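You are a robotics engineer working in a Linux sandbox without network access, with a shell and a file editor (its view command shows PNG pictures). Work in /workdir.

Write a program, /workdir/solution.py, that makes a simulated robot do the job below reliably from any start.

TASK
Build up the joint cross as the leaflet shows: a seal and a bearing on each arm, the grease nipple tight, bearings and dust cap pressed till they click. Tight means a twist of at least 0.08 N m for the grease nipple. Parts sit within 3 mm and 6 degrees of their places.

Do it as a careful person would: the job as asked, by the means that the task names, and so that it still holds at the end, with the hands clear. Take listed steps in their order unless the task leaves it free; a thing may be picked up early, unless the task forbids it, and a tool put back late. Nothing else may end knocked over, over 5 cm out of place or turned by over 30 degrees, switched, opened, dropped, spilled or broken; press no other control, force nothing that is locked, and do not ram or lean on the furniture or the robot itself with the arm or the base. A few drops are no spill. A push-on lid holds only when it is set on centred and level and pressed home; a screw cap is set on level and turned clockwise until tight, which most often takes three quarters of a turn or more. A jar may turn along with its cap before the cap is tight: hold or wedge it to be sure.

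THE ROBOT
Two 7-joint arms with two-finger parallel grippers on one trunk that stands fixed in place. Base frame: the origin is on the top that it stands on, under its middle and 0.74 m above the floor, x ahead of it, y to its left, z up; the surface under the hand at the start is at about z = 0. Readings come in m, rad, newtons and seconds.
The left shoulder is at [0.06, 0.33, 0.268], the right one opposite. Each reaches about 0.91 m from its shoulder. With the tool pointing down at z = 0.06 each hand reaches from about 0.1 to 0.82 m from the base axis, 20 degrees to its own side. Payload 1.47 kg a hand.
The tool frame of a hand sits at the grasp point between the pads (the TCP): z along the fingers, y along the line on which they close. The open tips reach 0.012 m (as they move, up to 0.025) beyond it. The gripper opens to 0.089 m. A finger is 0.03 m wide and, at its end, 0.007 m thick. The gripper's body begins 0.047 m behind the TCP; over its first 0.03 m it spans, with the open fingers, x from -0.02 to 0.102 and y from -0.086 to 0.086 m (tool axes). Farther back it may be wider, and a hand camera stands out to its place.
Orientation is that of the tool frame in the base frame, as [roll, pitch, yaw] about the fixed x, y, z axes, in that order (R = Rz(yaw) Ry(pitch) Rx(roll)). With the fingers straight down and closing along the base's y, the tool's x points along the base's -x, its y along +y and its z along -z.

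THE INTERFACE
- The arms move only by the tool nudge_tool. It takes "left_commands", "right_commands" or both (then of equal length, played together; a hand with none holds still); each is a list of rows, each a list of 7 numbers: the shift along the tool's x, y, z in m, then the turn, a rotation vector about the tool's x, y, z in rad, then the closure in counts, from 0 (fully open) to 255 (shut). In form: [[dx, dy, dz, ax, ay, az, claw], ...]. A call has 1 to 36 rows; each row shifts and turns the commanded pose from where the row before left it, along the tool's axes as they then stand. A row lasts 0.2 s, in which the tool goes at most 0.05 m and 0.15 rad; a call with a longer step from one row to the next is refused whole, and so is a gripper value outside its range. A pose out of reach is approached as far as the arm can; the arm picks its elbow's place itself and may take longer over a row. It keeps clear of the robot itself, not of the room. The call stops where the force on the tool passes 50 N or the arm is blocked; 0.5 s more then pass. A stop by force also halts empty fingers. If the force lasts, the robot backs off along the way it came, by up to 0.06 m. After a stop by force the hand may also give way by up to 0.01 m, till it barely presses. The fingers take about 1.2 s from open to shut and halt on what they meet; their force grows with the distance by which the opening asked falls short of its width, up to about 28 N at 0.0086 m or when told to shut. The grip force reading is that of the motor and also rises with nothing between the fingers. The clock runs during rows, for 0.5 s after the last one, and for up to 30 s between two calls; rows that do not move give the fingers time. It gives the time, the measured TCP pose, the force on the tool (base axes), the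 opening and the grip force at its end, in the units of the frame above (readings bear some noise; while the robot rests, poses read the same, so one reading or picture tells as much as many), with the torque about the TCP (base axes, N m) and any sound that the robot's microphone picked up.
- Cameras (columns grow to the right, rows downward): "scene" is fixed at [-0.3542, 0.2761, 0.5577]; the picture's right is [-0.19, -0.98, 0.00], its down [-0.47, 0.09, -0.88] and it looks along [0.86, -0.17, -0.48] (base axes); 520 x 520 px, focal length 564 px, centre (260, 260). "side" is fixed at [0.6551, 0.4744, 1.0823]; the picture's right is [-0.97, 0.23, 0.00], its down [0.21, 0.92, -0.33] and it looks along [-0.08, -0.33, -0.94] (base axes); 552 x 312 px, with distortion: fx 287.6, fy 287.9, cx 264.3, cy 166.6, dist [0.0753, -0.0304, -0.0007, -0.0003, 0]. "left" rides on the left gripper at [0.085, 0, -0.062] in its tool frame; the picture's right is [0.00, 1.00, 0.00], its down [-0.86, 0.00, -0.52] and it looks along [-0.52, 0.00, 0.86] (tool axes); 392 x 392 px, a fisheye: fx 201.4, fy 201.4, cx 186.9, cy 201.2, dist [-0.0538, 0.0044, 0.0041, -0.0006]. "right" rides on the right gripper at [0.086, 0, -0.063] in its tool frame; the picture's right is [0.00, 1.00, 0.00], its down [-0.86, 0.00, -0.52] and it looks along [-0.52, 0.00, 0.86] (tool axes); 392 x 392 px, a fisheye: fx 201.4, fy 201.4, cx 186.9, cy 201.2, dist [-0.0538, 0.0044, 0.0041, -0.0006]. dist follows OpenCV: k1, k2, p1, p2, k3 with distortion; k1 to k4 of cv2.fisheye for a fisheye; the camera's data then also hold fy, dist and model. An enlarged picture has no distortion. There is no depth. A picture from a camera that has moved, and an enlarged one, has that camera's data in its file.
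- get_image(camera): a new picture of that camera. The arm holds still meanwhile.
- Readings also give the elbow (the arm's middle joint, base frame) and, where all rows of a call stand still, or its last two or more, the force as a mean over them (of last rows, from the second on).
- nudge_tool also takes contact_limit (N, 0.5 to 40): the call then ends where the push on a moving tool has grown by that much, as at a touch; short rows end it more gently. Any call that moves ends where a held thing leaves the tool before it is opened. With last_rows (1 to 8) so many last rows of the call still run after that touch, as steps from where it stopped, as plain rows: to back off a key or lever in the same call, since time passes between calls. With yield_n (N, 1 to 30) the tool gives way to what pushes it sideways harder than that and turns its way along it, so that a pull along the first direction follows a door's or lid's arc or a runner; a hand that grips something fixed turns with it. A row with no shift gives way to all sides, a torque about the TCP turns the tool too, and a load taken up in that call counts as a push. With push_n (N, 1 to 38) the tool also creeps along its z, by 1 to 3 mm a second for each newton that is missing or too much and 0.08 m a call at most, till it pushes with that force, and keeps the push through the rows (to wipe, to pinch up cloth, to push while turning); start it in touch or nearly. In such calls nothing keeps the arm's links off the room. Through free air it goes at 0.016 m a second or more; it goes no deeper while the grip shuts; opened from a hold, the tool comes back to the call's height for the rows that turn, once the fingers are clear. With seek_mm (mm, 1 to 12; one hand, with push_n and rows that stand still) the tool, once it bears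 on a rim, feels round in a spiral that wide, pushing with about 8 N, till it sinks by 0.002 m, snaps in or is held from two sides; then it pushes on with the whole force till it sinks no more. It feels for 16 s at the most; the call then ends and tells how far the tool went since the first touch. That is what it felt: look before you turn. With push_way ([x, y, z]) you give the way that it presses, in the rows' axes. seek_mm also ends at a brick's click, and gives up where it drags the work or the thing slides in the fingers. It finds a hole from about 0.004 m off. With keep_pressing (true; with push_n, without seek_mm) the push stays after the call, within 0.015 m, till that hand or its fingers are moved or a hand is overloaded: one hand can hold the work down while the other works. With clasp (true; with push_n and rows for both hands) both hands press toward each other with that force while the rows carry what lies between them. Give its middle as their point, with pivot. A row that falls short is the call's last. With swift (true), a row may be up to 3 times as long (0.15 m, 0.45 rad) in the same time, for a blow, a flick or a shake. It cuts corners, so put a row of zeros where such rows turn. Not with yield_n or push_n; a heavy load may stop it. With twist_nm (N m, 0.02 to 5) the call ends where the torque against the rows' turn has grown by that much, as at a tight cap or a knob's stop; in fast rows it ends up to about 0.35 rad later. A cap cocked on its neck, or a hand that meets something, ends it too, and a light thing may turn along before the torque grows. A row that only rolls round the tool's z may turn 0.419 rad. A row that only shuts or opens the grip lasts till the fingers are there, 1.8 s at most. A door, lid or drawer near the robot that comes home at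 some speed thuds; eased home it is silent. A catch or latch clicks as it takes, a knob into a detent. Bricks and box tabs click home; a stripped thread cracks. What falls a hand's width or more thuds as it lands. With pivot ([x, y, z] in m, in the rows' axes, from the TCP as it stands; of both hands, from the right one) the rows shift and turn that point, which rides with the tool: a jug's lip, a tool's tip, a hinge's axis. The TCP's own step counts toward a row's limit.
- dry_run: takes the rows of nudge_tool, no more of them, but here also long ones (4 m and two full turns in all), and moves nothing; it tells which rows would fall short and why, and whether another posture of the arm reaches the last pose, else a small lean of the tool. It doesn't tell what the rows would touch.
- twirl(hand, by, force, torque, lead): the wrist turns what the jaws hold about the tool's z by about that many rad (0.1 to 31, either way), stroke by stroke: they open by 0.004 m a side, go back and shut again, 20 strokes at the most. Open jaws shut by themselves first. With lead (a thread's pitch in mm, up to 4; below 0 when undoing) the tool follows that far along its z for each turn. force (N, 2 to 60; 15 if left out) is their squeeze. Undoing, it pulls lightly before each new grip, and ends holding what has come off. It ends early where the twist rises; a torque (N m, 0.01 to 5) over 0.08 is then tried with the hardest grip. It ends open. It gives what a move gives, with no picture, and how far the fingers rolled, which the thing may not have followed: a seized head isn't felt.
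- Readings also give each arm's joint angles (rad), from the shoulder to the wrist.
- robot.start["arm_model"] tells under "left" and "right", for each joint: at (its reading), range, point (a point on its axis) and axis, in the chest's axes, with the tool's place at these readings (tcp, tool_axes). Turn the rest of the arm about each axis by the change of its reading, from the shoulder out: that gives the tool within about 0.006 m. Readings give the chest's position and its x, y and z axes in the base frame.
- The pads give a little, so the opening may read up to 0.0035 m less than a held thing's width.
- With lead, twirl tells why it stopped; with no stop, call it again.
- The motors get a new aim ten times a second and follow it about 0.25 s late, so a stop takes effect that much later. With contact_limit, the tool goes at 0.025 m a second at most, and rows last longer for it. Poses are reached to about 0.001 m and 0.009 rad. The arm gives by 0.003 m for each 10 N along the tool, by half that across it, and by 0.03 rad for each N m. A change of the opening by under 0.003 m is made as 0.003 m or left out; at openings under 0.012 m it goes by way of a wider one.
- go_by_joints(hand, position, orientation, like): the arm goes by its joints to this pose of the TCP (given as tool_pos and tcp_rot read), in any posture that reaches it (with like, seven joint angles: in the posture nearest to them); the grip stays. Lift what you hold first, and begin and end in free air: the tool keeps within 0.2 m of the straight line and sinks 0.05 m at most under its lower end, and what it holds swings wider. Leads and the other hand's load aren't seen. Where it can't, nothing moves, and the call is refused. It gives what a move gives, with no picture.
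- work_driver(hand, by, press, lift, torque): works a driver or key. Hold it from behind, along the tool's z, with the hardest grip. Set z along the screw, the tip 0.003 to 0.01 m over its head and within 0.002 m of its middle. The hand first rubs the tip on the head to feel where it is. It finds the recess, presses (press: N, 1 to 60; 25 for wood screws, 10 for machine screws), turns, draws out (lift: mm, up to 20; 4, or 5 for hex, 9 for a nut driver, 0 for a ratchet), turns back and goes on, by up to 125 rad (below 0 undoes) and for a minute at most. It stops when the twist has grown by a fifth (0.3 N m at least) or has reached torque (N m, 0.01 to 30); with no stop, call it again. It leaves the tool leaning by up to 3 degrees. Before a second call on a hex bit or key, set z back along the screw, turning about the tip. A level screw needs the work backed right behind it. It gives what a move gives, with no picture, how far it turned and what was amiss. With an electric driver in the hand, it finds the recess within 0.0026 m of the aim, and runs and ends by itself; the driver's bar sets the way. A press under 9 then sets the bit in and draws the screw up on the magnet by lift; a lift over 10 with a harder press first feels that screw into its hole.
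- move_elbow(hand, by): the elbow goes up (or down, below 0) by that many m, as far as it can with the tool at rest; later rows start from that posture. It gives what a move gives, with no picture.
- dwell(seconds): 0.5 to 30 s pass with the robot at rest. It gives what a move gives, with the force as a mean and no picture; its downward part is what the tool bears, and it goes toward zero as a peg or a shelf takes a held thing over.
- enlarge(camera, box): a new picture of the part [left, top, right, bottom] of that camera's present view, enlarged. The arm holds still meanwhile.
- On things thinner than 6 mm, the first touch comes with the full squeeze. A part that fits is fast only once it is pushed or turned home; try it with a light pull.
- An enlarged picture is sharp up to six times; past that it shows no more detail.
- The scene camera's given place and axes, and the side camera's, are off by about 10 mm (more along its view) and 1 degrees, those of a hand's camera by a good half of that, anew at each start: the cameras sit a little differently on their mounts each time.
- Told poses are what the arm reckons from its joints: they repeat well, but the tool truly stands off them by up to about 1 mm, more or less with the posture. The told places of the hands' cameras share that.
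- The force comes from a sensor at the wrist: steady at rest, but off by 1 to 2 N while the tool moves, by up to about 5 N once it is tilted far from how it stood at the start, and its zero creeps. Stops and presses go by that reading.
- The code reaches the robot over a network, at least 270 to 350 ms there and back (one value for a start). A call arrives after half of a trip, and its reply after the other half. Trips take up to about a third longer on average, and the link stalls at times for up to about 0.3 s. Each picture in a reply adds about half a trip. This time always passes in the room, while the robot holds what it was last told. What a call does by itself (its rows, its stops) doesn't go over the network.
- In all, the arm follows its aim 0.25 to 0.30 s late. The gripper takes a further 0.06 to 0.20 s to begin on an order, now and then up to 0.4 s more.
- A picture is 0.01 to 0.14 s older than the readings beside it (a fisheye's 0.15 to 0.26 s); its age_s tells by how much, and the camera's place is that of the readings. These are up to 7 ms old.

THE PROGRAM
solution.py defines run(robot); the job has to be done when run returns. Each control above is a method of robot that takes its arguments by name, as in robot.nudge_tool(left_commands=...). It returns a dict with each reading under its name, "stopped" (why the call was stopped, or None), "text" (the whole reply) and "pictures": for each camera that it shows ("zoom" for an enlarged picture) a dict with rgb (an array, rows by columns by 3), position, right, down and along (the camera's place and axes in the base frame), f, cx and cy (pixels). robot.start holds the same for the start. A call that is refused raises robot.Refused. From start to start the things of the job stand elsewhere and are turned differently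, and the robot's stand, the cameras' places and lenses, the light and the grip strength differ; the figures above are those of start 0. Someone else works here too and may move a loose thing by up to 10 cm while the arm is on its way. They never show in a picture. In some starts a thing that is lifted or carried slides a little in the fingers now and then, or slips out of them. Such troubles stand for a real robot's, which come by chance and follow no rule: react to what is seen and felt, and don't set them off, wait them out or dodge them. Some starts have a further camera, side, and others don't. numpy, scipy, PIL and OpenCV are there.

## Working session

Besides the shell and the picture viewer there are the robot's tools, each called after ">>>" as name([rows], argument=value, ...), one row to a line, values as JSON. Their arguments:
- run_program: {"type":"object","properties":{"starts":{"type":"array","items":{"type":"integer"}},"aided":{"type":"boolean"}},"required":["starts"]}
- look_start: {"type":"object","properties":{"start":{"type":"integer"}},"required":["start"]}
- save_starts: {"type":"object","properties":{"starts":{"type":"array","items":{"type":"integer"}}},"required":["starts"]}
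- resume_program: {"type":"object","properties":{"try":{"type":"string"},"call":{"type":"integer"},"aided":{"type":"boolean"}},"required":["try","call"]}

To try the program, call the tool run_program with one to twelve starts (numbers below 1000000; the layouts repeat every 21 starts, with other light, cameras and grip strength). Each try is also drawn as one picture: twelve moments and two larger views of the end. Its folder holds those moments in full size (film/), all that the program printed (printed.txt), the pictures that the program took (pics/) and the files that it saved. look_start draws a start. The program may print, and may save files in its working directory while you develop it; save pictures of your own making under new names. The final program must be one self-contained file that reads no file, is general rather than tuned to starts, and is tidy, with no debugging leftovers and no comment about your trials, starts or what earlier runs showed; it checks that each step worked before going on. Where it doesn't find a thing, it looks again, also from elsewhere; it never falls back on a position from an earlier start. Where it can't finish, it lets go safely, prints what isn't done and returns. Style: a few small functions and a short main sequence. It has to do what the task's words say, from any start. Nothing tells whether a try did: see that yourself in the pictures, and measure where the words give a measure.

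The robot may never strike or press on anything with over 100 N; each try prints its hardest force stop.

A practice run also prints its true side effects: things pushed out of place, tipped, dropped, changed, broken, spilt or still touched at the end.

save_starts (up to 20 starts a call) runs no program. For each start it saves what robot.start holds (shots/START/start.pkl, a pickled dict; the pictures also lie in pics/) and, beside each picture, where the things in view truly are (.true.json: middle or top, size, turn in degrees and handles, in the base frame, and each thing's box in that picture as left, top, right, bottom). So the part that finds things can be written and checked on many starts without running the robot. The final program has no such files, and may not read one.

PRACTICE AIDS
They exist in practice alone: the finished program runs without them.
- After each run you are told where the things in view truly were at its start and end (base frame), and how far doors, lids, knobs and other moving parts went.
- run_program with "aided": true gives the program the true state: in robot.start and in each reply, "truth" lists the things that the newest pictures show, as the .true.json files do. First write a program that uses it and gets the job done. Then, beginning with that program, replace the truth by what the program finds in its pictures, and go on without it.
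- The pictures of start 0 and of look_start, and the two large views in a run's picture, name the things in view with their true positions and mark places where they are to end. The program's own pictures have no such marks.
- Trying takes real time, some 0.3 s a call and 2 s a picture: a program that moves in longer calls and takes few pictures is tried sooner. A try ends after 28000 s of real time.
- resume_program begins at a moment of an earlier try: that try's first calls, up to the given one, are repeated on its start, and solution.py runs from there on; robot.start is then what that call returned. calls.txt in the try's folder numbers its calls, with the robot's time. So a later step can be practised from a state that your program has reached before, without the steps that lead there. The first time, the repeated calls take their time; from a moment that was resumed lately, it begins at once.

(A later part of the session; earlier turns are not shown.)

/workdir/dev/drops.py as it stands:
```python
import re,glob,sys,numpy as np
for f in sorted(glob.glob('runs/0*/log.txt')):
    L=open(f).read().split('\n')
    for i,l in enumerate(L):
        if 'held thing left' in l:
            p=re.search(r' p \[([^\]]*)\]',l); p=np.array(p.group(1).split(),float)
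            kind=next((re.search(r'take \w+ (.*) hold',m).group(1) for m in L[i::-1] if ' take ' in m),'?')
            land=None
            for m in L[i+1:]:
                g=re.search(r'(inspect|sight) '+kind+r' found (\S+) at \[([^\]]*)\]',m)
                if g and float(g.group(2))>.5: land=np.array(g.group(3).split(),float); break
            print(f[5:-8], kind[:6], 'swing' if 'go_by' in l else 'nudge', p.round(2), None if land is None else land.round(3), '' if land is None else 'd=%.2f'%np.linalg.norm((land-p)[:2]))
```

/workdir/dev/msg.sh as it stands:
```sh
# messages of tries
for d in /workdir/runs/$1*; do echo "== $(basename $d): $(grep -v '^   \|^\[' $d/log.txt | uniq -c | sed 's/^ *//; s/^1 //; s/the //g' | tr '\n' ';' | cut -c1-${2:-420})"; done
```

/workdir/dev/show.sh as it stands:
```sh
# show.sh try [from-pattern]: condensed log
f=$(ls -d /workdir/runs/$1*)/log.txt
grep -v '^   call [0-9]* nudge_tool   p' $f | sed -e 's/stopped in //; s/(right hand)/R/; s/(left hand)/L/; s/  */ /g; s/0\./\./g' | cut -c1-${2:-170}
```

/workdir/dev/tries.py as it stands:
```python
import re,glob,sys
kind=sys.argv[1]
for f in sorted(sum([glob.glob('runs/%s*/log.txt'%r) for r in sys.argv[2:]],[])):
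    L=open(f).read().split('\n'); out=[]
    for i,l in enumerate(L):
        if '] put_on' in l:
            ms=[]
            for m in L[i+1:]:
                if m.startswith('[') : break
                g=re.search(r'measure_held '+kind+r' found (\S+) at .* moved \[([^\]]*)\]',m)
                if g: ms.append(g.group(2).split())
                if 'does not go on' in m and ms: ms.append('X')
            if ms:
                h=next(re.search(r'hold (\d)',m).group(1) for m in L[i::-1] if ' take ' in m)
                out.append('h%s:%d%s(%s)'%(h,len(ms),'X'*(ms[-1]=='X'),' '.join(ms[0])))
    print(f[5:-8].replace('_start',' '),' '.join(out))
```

>>> run_program(starts=[77,78,79,80,82,84,86,87,88,89,90,91], aided=false)

```text
start 77: the program ran to its end; ended at 1260 s after 693 calls; force stops 0; side effects: none; picture: runs/037_start77/film.png
truly, at the start (base frame, m): red seal middle [0.17, -0.06, 0.037], turned -105.0 degrees; red seal middle [0.145, -0.157, 0.037], turned -105.0 degrees; red seal middle [0.156, 0.18, 0.037], turned -111.0 degrees; red seal middle [0.12, 0.087, 0.037], turned -111.0 degrees; needle bearing middle [0.243, -0.079, 0.038], turned -105.0 degrees; needle bearing middle [0.218, -0.176, 0.038], turned -105.0 degrees; needle bearing middle [0.226, 0.153, 0.038], turned -111.0 degrees; needle bearing middle [0.19, 0.06, 0.038], turned -111.0 degrees; grease nipple middle [0.261, -0.604, 0.009], turned 121.0 degrees; yellow dust cap middle [0.283, -0.496, 0.034], turned -23.0 degrees; leaflet middle [0.55, -0.067, 0.133], turned -100.0 degrees; nipple holder middle [0.292, -0.474, 0.017], turned -113.0 degrees; bearing cradle middle [0.196, -0.118, 0.008], turned -105.0 degrees
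truly, at the end (base frame, m): red seal middle [0.219, -0.294, 0.077], turned 45.0 degrees; red seal middle [0.291, -0.366, 0.077], turned -135.0 degrees; red seal middle [0.219, -0.366, 0.077], turned 135.0 degrees; red seal middle [0.291, -0.294, 0.077], turned -45.0 degrees; needle bearing middle [0.305, -0.28, 0.078], turned -45.0 degrees; needle bearing middle [0.305, -0.38, 0.078], turned -135.0 degrees; needle bearing middle [0.205, -0.38, 0.078], turned 135.0 degrees; needle bearing middle [0.205, -0.28, 0.078], turned 45.0 degrees; grease nipple middle [0.255, -0.33, 0.119], turned 139.0 degrees; yellow dust cap middle [0.255, -0.33, 0.131], turned 16.0 degrees

start 78: the program ran to its end; ended at 1019 s after 553 calls; force stops 0; side effects: none; picture: runs/037_start78/film.png
truly, at the start (base frame, m): red seal middle [0.628, 0.025, 0.037], turned -150.0 degrees; red seal middle [0.541, -0.025, 0.037], turned -150.0 degrees; red seal middle [0.913, 0.114, 0.037], turned 159.0 degrees; red seal middle [0.82, 0.15, 0.037], turned 159.0 degrees; needle bearing middle [0.665, -0.04, 0.038], turned -150.0 degrees; needle bearing middle [0.578, -0.09, 0.038], turned -150.0 degrees; needle bearing middle [0.887, 0.044, 0.038], turned 159.0 degrees; needle bearing middle [0.793, 0.08, 0.038], turned 159.0 degrees; grease nipple middle [0.129, 0.001, 0.009], turned -96.0 degrees; yellow dust cap middle [0.221, 0.173, 0.034], turned -77.0 degrees; nipple holder middle [0.245, 0.178, 0.017], turned -167.0 degrees; leaflet middle [0.549, -0.316, 0.133], turned -177.0 degrees; bearing cradle middle [0.604, -0.035, 0.008], turned -150.0 degrees
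truly, at the end (base frame, m): red seal middle [0.406, 0.081, 0.078], turned -45.0 degrees; red seal middle [0.406, 0.009, 0.078], turned -135.0 degrees; red seal middle [0.334, 0.081, 0.077], turned 45.0 degrees; red seal middle [0.334, 0.009, 0.077], turned 135.0 degrees; needle bearing middle [0.32, -0.005, 0.078], turned 135.0 degrees; needle bearing middle [0.42, -0.005, 0.078], turned -135.0 degrees; needle bearing middle [0.32, 0.095, 0.078], turned 45.0 degrees; needle bearing middle [0.42, 0.095, 0.078], turned -45.0 degrees; grease nipple middle [0.37, 0.045, 0.119], turned -114.0 degrees; yellow dust cap middle [0.37, 0.045, 0.131], turned -122.0 degrees; leaflet middle [0.549, -0.316, 0.133], turned -177.0 degrees

start 79: the program ran to its end; ended at 988 s after 531 calls; force stops 0; side effects: none; picture: runs/037_start79/film.png
truly, at the start (base frame, m): red seal middle [0.257, -0.171, 0.037], turned -91.0 degrees; red seal middle [0.255, -0.271, 0.037], turned -91.0 degrees; red seal middle [0.124, 0.109, 0.037], turned -83.0 degrees; red seal middle [0.137, 0.01, 0.037], turned -83.0 degrees; needle bearing middle [0.332, -0.172, 0.038], turned -91.0 degrees; needle bearing middle [0.33, -0.272, 0.038], turned -91.0 degrees; needle bearing middle [0.198, 0.119, 0.038], turned -83.0 degrees; needle bearing middle [0.211, 0.02, 0.038], turned -83.0 degrees; grease nipple middle [0.16, -0.538, 0.009], turned -99.0 degrees; yellow dust cap middle [0.211, -0.691, 0.034], turned -9.0 degrees; bearing cradle middle [0.296, -0.222, 0.008], turned -91.0 degrees; leaflet middle [0.527, -0.153, 0.133], turned -82.0 degrees; bearing cradle middle [0.17, 0.065, 0.008], turned -83.0 degrees; nipple holder middle [0.215, -0.667, 0.017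], turned -99.0 degrees
truly, at the end (base frame, m): red seal middle [0.291, -0.394, 0.077], turned -45.0 degrees; red seal middle [0.291, -0.466, 0.077], turned -135.0 degrees; red seal middle [0.219, -0.394, 0.077], turned 45.0 degrees; red seal middle [0.219, -0.466, 0.077], turned 135.0 degrees; needle bearing middle [0.305, -0.38, 0.078], turned -45.0 degrees; needle bearing middle [0.305, -0.48, 0.078], turned -135.0 degrees; needle bearing middle [0.205, -0.38, 0.078], turned 45.0 degrees; needle bearing middle [0.205, -0.48, 0.078], turned 135.0 degrees; grease nipple middle [0.255, -0.43, 0.119], turned -122.0 degrees; yellow dust cap middle [0.255, -0.43, 0.131], turned 28.0 degrees

start 80: the program ran to its end; ended at 1005 s after 527 calls; force stops 0; side effects: none; picture: runs/037_start80/film.png
truly, at the start (base frame, m): red seal middle [0.622, 0.187, 0.037], turned -153.0 degrees; red seal middle [0.532, 0.142, 0.037], turned -153.0 degrees; red seal middle [0.889, 0.132, 0.037], turned 169.0 degrees; red seal middle [0.791, 0.151, 0.037], turned 169.0 degrees; needle bearing middle [0.655, 0.12, 0.038], turned -153.0 degrees; needle bearing middle [0.566, 0.075, 0.038], turned -153.0 degrees; needle bearing middle [0.875, 0.058, 0.038], turned 169.0 degrees; needle bearing middle [0.776, 0.078, 0.038], turned 169.0 degrees; grease nipple middle [0.166, -0.003, 0.009], turned -175.0 degrees; yellow dust cap middle [0.184, 0.157, 0.034], turned -91.0 degrees; leaflet middle [0.546, -0.282, 0.133], turned -168.0 degrees; nipple holder middle [0.208, 0.156, 0.017], turned 179.0 degrees; bearing cradle middle [0.595, 0.129, 0.008], turned -153.0 degrees
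truly, at the end (base frame, m): red seal middle [0.406, 0.081, 0.077], turned -45.0 degrees; red seal middle [0.406, 0.009, 0.078], turned -135.0 degrees; red seal middle [0.334, 0.081, 0.077], turned 45.0 degrees; red seal middle [0.334, 0.009, 0.077], turned 135.0 degrees; needle bearing middle [0.32, 0.095, 0.078], turned 45.0 degrees; needle bearing middle [0.32, -0.005, 0.078], turned 135.0 degrees; needle bearing middle [0.42, -0.005, 0.078], turned -135.0 degrees; needle bearing middle [0.42, 0.094, 0.078], turned -45.0 degrees; grease nipple middle [0.37, 0.045, 0.119], turned 92.0 degrees; yellow dust cap middle [0.37, 0.045, 0.131], turned -137.0 degrees; leaflet middle [0.546, -0.282, 0.133], turned -168.0 degrees

start 82: the program ran to its end; ended at 1007 s after 532 calls; force stops 0; side effects: none; picture: runs/037_start82/film.png
truly, at the start (base frame, m): red seal middle [0.106, -0.075, 0.037], turned -84.0 degrees; red seal middle [0.117, -0.174, 0.037], turned -84.0 degrees; red seal middle [0.102, 0.172, 0.037], turned -77.0 degrees; red seal middle [0.124, 0.074, 0.037], turned -77.0 degrees; needle bearing middle [0.181, -0.067, 0.038], turned -84.0 degrees; needle bearing middle [0.192, -0.166, 0.038], turned -84.0 degrees; needle bearing middle [0.175, 0.189, 0.038], turned -77.0 degrees; needle bearing middle [0.197, 0.091, 0.038], turned -77.0 degrees; grease nipple middle [0.211, -0.631, 0.009], turned -31.0 degrees; yellow dust cap middle [0.112, -0.491, 0.034], turned 32.0 degrees; leaflet middle [0.548, -0.101, 0.133], turned -95.0 degrees; bearing cradle middle [0.151, -0.12, 0.008], turned -84.0 degrees; nipple holder middle [0.099, -0.471, 0.017], turned -58.0 degrees
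truly, at the end (base frame, m): red seal middle [0.291, -0.294, 0.077], turned 135.0 degrees; red seal middle [0.291, -0.366, 0.077], turned -135.0 degrees; red seal middle [0.219, -0.366, 0.077], turned 135.0 degrees; red seal middle [0.219, -0.294, 0.077], turned 45.0 degrees; needle bearing middle [0.305, -0.28, 0.078], turned -45.0 degrees; needle bearing middle [0.305, -0.38, 0.078], turned -135.0 degrees; needle bearing middle [0.205, -0.38, 0.078], turned 135.0 degrees; needle bearing middle [0.205, -0.28, 0.078], turned 45.0 degrees; grease nipple middle [0.255, -0.33, 0.119], turned -178.0 degrees; yellow dust cap middle [0.255, -0.33, 0.131], turned 44.0 degrees

start 84: the program ran to its end; ended at 928 s after 519 calls; force stops 0; side effects: none; picture: runs/037_start84/film.png
truly, at the start (base frame, m): red seal middle [0.627, -0.02, 0.037], turned -162.0 degrees; red seal middle [0.532, -0.051, 0.037], turned -162.0 degrees; red seal middle [0.879, 0.231, 0.037], turned -171.0 degrees; red seal middle [0.78, 0.215, 0.037], turned -171.0 degrees; needle bearing middle [0.65, -0.091, 0.038], turned -162.0 degrees; needle bearing middle [0.555, -0.122, 0.038], turned -162.0 degrees; needle bearing middle [0.891, 0.157, 0.038], turned -171.0 degrees; needle bearing middle [0.792, 0.141, 0.038], turned -171.0 degrees; grease nipple middle [0.139, 0.018, 0.009], turned 79.0 degrees; yellow dust cap middle [0.116, 0.051, 0.034], turned -95.0 degrees; leaflet middle [0.553, -0.318, 0.133], turned 179.0 degrees; bearing cradle middle [0.592, -0.073, 0.008], turned -162.0 degrees
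truly, at the end (base frame, m): red seal middle [0.334, 0.009, 0.078], turned 135.0 degrees; red seal middle [0.406, 0.009, 0.077], turned -135.0 degrees; red seal middle [0.406, 0.081, 0.078], turned -45.0 degrees; red seal middle [0.334, 0.081, 0.077], turned 45.0 degrees; needle bearing middle [0.32, 0.095, 0.078], turned 45.0 degrees; needle bearing middle [0.32, -0.005, 0.078], turned 135.0 degrees; needle bearing middle [0.42, -0.005, 0.078], turned -135.0 degrees; needle bearing middle [0.42, 0.094, 0.078], turned -45.0 degrees; grease nipple middle [0.37, 0.045, 0.119], turned -70.0 degrees; yellow dust cap middle [0.37, 0.045, 0.131], turned -60.0 degrees; leaflet middle [0.553, -0.318, 0.133], turned 179.0 degrees

start 86: the program ran to its end; ended at 994 s after 521 calls; force stops 0; side effects: none; picture: runs/037_start86/film.png
truly, at the start (base frame, m): red seal middle [0.524, 0.118, 0.037], turned -159.0 degrees; red seal middle [0.431, 0.082, 0.037], turned -159.0 degrees; red seal middle [0.831, 0.034, 0.037], turned 162.0 degrees; red seal middle [0.736, 0.065, 0.037], turned 162.0 degrees; needle bearing middle [0.551, 0.048, 0.038], turned -159.0 degrees; needle bearing middle [0.458, 0.012, 0.038], turned -159.0 degrees; needle bearing middle [0.807, -0.038, 0.038], turned 162.0 degrees; needle bearing middle [0.713, -0.006, 0.038], turned 162.0 degrees; grease nipple middle [0.159, 0.067, 0.009], turned -41.0 degrees; yellow dust cap middle [0.058, 0.129, 0.034], turned -91.0 degrees; bearing cradle middle [0.492, 0.063, 0.008], turned -159.0 degrees; leaflet middle [0.65, -0.318, 0.133], turned -161.0 degrees
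truly, at the end (base frame, m): red seal middle [0.234, 0.081, 0.078], turned 45.0 degrees; red seal middle [0.306, 0.081, 0.078], turned -45.0 degrees; red seal middle [0.306, 0.009, 0.078], turned -135.0 degrees; red seal middle [0.234, 0.009, 0.077], turned 135.0 degrees; needle bearing middle [0.22, 0.095, 0.078], turned 45.0 degrees; needle bearing middle [0.32, -0.005, 0.078], turned -135.0 degrees; needle bearing middle [0.22, -0.005, 0.078], turned 135.0 degrees; needle bearing middle [0.32, 0.095, 0.078], turned -45.0 degrees; grease nipple middle [0.27, 0.045, 0.119], turned -146.0 degrees; yellow dust cap middle [0.27, 0.045, 0.131], turned -120.0 degrees; leaflet middle [0.65, -0.318, 0.133], turned -161.0 degrees

start 87: the program ran to its end; ended at 1546 s after 880 calls; force stops 1, the hardest at 50 N; side effects: cross nipple on the floor; picture: runs/037_start87/film.png
truly, at the start (base frame, m): red seal middle [0.318, 0.331, 0.037], turned -129.0 degrees; red seal middle [0.255, 0.253, 0.037], turned -129.0 degrees; red seal middle [0.493, 0.485, 0.037], turned -136.0 degrees; red seal middle [0.421, 0.415, 0.037], turned -136.0 degrees; needle bearing middle [0.376, 0.283, 0.038], turned -129.0 degrees; needle bearing middle [0.313, 0.206, 0.038], turned -129.0 degrees; needle bearing middle [0.545, 0.432, 0.038], turned -136.0 degrees; needle bearing middle [0.474, 0.362, 0.038], turned -136.0 degrees; grease nipple middle [0.055, 0.104, 0.009], turned 133.0 degrees; yellow dust cap middle [0.02, -0.128, 0.034], turned -57.0 degrees; leaflet middle [0.554, 0.057, 0.133], turned -127.0 degrees; bearing cradle middle [0.485, 0.422, 0.008], turned -136.0 degrees; bearing cradle middle [0.317, 0.267, 0.008], turned -129.0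 degrees
truly, at the end (base frame, m): red seal middle [0.159, 0.132, 0.077], turned 0.0 degrees; red seal middle [0.21, 0.081, 0.078], turned -90.0 degrees; red seal middle [0.108, 0.081, 0.077], turned 90.0 degrees; red seal middle [0.159, 0.03, 0.077], turned -180.0 degrees; needle bearing middle [0.159, 0.011, 0.078], turned -180.0 degrees; needle bearing middle [0.229, 0.081, 0.078], turned -90.0 degrees; needle bearing middle [0.089, 0.081, 0.078], turned 90.0 degrees; needle bearing middle [0.159, 0.151, 0.078], turned 0.0 degrees; grease nipple middle [0.424, -0.449, -0.731], turned 171.0 degrees; yellow dust cap middle [0.02, -0.128, 0.034], turned -57.0 degrees

start 88: the program ran to its end; ended at 986 s after 537 calls; force stops 0; side effects: none; picture: runs/037_start88/film.png
truly, at the start (base frame, m): red seal middle [0.367, -0.155, 0.037], turned 3.0 degrees; red seal middle [0.467, -0.15, 0.037], turned 3.0 degrees; red seal middle [0.105, -0.168, 0.037], turned 5.0 degrees; red seal middle [0.205, -0.159, 0.037], turned 5.0 degrees; needle bearing middle [0.363, -0.081, 0.038], turned 3.0 degrees; needle bearing middle [0.463, -0.075, 0.038], turned 3.0 degrees; needle bearing middle [0.099, -0.093, 0.038], turned 5.0 degrees; needle bearing middle [0.199, -0.085, 0.038], turned 5.0 degrees; grease nipple middle [0.781, -0.025, 0.009], turned -119.0 degrees; yellow dust cap middle [0.799, -0.192, 0.034], turned 127.0 degrees; bearing cradle middle [0.415, -0.113, 0.008], turned 3.0 degrees; leaflet middle [0.585, 0.206, 0.133], turned 12.0 degrees; bearing cradle middle [0.152, -0.124, 0.008], turned 5.0 degrees
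truly, at the end (base frame, m): red seal middle [0.666, -0.081, 0.077], turned -135.0 degrees; red seal middle [0.594, -0.009, 0.078], turned 45.0 degrees; red seal middle [0.666, -0.009, 0.078], turned -45.0 degrees; red seal middle [0.594, -0.081, 0.077], turned 135.0 degrees; needle bearing middle [0.58, -0.094, 0.078], turned 135.0 degrees; needle bearing middle [0.58, 0.005, 0.078], turned 45.0 degrees; needle bearing middle [0.68, 0.005, 0.078], turned -45.0 degrees; needle bearing middle [0.68, -0.094, 0.078], turned -135.0 degrees; grease nipple middle [0.63, -0.045, 0.119], turned 98.0 degrees; yellow dust cap middle [0.63, -0.045, 0.131], turned 138.0 degrees; leaflet middle [0.585, 0.206, 0.133], turned 12.0 degrees

start 89: the program ran to its end; ended at 967 s after 535 calls; force stops 0; side effects: none; picture: runs/037_start89/film.png
truly, at the start (base frame, m): red seal middle [0.599, 0.169, 0.037], turned 142.0 degrees; red seal middle [0.521, 0.23, 0.037], turned 142.0 degrees; red seal middle [0.916, 0.191, 0.037], turned 151.0 degrees; red seal middle [0.828, 0.239, 0.037], turned 151.0 degrees; needle bearing middle [0.553, 0.11, 0.038], turned 142.0 degrees; needle bearing middle [0.474, 0.171, 0.038], turned 142.0 degrees; needle bearing middle [0.88, 0.125, 0.038], turned 151.0 degrees; needle bearing middle [0.792, 0.174, 0.038], turned 151.0 degrees; grease nipple middle [0.089, 0.039, 0.009], turned -64.0 degrees; yellow dust cap middle [0.19, 0.089, 0.034], turned -104.0 degrees; bearing cradle middle [0.535, 0.168, 0.008], turned 142.0 degrees; nipple holder middle [0.213, 0.083, 0.017], turned 166.0 degrees; leaflet middle [0.501, -0.303, 0.133], turned -172.0 degrees
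truly, at the end (base frame, m): red seal middle [0.334, 0.009, 0.078], turned 135.0 degrees; red seal middle [0.334, 0.081, 0.077], turned 45.0 degrees; red seal middle [0.406, 0.009, 0.077], turned -135.0 degrees; red seal middle [0.406, 0.081, 0.077], turned -45.0 degrees; needle bearing middle [0.32, 0.095, 0.078], turned 45.0 degrees; needle bearing middle [0.32, -0.005, 0.078], turned 135.0 degrees; needle bearing middle [0.42, -0.005, 0.078], turned -135.0 degrees; needle bearing middle [0.42, 0.094, 0.078], turned -45.0 degrees; grease nipple middle [0.37, 0.045, 0.119], turned -107.0 degrees; yellow dust cap middle [0.37, 0.045, 0.131], turned -90.0 degrees; leaflet middle [0.501, -0.303, 0.133], turned -172.0 degrees

start 90: the program ran to its end; ended at 956 s after 528 calls; force stops 0; side effects: none; picture: runs/037_start90/film.png
truly, at the start (base frame, m): red seal middle [0.169, -0.115, 0.037], turned -45.0 degrees; red seal middle [0.24, -0.185, 0.037], turned -45.0 degrees; red seal middle [0.07, 0.155, 0.037], turned -61.0 degrees; red seal middle [0.118, 0.068, 0.037], turned -61.0 degrees; needle bearing middle [0.221, -0.061, 0.038], turned -45.0 degrees; needle bearing middle [0.292, -0.131, 0.038], turned -45.0 degrees; needle bearing middle [0.135, 0.191, 0.038], turned -61.0 degrees; needle bearing middle [0.184, 0.104, 0.038], turned -61.0 degrees; grease nipple middle [0.572, -0.343, 0.009], turned -141.0 degrees; yellow dust cap middle [0.558, -0.484, 0.034], turned 32.0 degrees; leaflet middle [0.502, -0.024, 0.133], turned -49.0 degrees; nipple holder middle [0.545, -0.463, 0.017], turned -58.0 degrees; bearing cradle middle [0.232, -0.121, 0.008], turned -45.0 degrees; bearing cradle middle [0.129, 0.131, 0.008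], turned -61.0 degrees
truly, at the end (base frame, m): red seal middle [0.414, -0.214, 0.077], turned 0.0 degrees; red seal middle [0.465, -0.265, 0.077], turned -90.0 degrees; red seal middle [0.363, -0.265, 0.077], turned 90.0 degrees; red seal middle [0.414, -0.316, 0.078], turned -180.0 degrees; needle bearing middle [0.484, -0.265, 0.078], turned -90.0 degrees; needle bearing middle [0.414, -0.195, 0.078], turned 0.0 degrees; needle bearing middle [0.344, -0.265, 0.078], turned 90.0 degrees; needle bearing middle [0.414, -0.335, 0.078], turned 180.0 degrees; grease nipple middle [0.414, -0.265, 0.119], turned -168.0 degrees; yellow dust cap middle [0.414, -0.265, 0.131], turned 60.0 degrees

start 91: the program ran to its end; ended at 976 s after 544 calls; force stops 0; side effects: none; picture: runs/037_start91/film.png
truly, at the start (base frame, m): red seal middle [0.356, -0.088, 0.037], turned 6.0 degrees; red seal middle [0.456, -0.077, 0.037], turned 6.0 degrees; red seal middle [0.116, -0.17, 0.037], turned 14.0 degrees; red seal middle [0.213, -0.146, 0.037], turned 14.0 degrees; needle bearing middle [0.348, -0.013, 0.038], turned 6.0 degrees; needle bearing middle [0.448, -0.003, 0.038], turned 6.0 degrees; needle bearing middle [0.098, -0.097, 0.038], turned 14.0 degrees; needle bearing middle [0.196, -0.074, 0.038], turned 14.0 degrees; grease nipple middle [0.748, -0.063, 0.009], turned 159.0 degrees; yellow dust cap middle [0.723, -0.209, 0.034], turned 111.0 degrees; bearing cradle middle [0.402, -0.043, 0.008], turned 6.0 degrees; bearing cradle middle [0.155, -0.119, 0.008], turned 14.0 degrees; leaflet middle [0.581, 0.249, 0.133], turned -16.0 degrees
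truly, at the end (base frame, m): red seal middle [0.594, -0.009, 0.078], turned 45.0 degrees; red seal middle [0.666, -0.081, 0.078], turned -135.0 degrees; red seal middle [0.666, -0.008, 0.077], turned -45.0 degrees; red seal middle [0.594, -0.081, 0.077], turned 135.0 degrees; needle bearing middle [0.58, -0.094, 0.078], turned 135.0 degrees; needle bearing middle [0.58, 0.005, 0.078], turned 45.0 degrees; needle bearing middle [0.68, 0.005, 0.078], turned -45.0 degrees; needle bearing middle [0.68, -0.094, 0.078], turned -135.0 degrees; grease nipple middle [0.63, -0.045, 0.119], turned -177.0 degrees; yellow dust cap middle [0.63, -0.045, 0.131], turned 120.0 degrees
```

```bash
cd /workdir; cp -r src src_bak7; sh dev/msg.sh 037 330; python3 dev/drops.py | grep ^037 | sed -e 's/  */ /g; s/0\./\./g'; python3 dev/tries.py 'seal' 037 | sed 's/([^)]*)//g' | tr '\n' ';'; echo; sh dev/show.sh 037_start87 220 | grep -v "spot \|track " | grep -B5 -A4 -E "call .* (passed|force on|blocked|held thing)" | head -60
```

```text
== 037_start77: right arm was stopped on its way;fingers missed seal;right arm was stopped on its way;grease nipple cannot be carried on;END calls 693 t 1259.8 cpu 97;
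== 037_start78: END calls 553 t 1018.9 cpu 47;
== 037_start79: END calls 531 t 987.7 cpu 52;
== 037_start80: END calls 527 t 1004.7 cpu 44;
== 037_start82: seal cannot be carried on;END calls 532 t 1006.6 cpu 46;
== 037_start84: END calls 519 t 927.8 cpu 42;
== 037_start86: END calls 521 t 993.7 cpu 42;
== 037_start87: right arm was stopped on its way;6 grease nipple is nowhere to be seen;Stopped: grease nipple could not be fitted;Not done: 1 x grease nipple;Not done: 1 x dust cap;END calls 880 t 1545.4 cpu 117;
== 037_start88: END calls 537 t 985.9 cpu 42;
== 037_start89: END calls 535 t 966.7 cpu 41;
== 037_start90: END calls 528 t 955.8 cpu 43;
== 037_start91: fingers missed grease nipple;END calls 544 t 976.0 cpu 46;
037_start77 seal swing [ .32 -.16 .16] [ .271 -.15 .009] d=.05
037_start77 seal swing [ .46 -.43 .16] [.12 .086 .037] d=.62
037_start77 grease nudge [ .27 -.6 .06] [ .261 -.606 .008] d=.01
037_start82 seal nudge [ .11 -.1 .11] [ .106 -.076 .036] d=.03
037_start87 grease swing [.05 .13 .15] None 
037 77 h0:1 h0:1 h0:1 h0:1;037 78 h0:1 h0:1 h0:1 h1:1;037 79 h0:1 h0:1 h0:1 h0:1;037 80 h0:1 h0:1 h0:1 h0:1;037 82 h0:1 h0:1 h0:1 h0:1;037 84 h0:1 h0:1 h0:1 h0:1;037 86 h0:1 h0:1 h0:1 h1:1;037 87 h0:1 h0:1 h0:1 h0:1;037 88 h0:1 h0:1 h0:1 h0:1;037 89 h0:1 h0:1 h0:1 h0:1;037 90 h0:1 h0:1 h0:1 h0:1;037 91 h0:1 h0:1 h0:1 h0:1;
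[24 t52] clear_away ====
 #1 inspect grease nipple found .76 at [.0544 .1027 .008 ] moved [-3.5 3.4 -.5] turn [ .004 -. 1.673] 
 #2 sight grease nipple found .88 at [.0544 .1028 .0085] moved [-. .1 . ] turn [. . .002] 
[42 t83] take right grease nipple hold 2 tilt 0 aside .00 x -.010
[48 t97] set_down w .0289
 call 49 go_by_joints stopped R: the held thing left the {'heard': 'thud', 'stopped (right hand)': 'the held thing left the tool; the commanded pose is now the measured one'} p [.0491 .1347 .1469] F [-.1, .4, -.1] w .0
the right arm was stopped on its way
[49 t99] recover !!!!
 call 50 dwell {'heard': 'thud'} p [.0491 .1346 .1467] F [-.1, .3, .0] w .0
[51 t104] clear_away ====
--
[108 t208] recover !!!!
[110 t214] clear_away ====
 REFUSED 112 go_by_joints it found no way there; nothing moved [ 1.75 -.43 . 2.24 . 1.33 -2.54]
 posture off 135 [ 1.78 .06 . 1.75 . 1.33 -2.02] [1.511, .068, .283, 1.747, -.017, 1.333, -2.005]
 posture off 146 [-.7 -1.29 .09 2.26 .29 1.91 1.19] [.689, -.794, -.112, 2.028, 2.885, -1.644, -.869]
 call 148 go_by_joints stopped R: passed its limit at 50 {'stopped (right hand)': 'the force on the tool passed its limit at 50 N (the readings are from after the stop); the commanded pose is now the measure p [ .3162 -.
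 posture off 148 [ .02 -.84 -.16 2.14 2.07 -.77 -.68] [.271, -.822, -.145, 2.103, 2.342, -1.089, -.731]
the grease nipple is nowhere to be seen
[166 t320] recover !!!!
[168 t326] mount ==== seal
```

```bash
cd /workdir && wc -l src/*
```

```text
  117 src/a_geometry.py
  169 src/b_kinematics.py
  269 src/c_vision.py
  120 src/d_arm.py
  142 src/e_parts.py
  317 src/f_job.py
  468 src/g_steps.py
 1602 total
```

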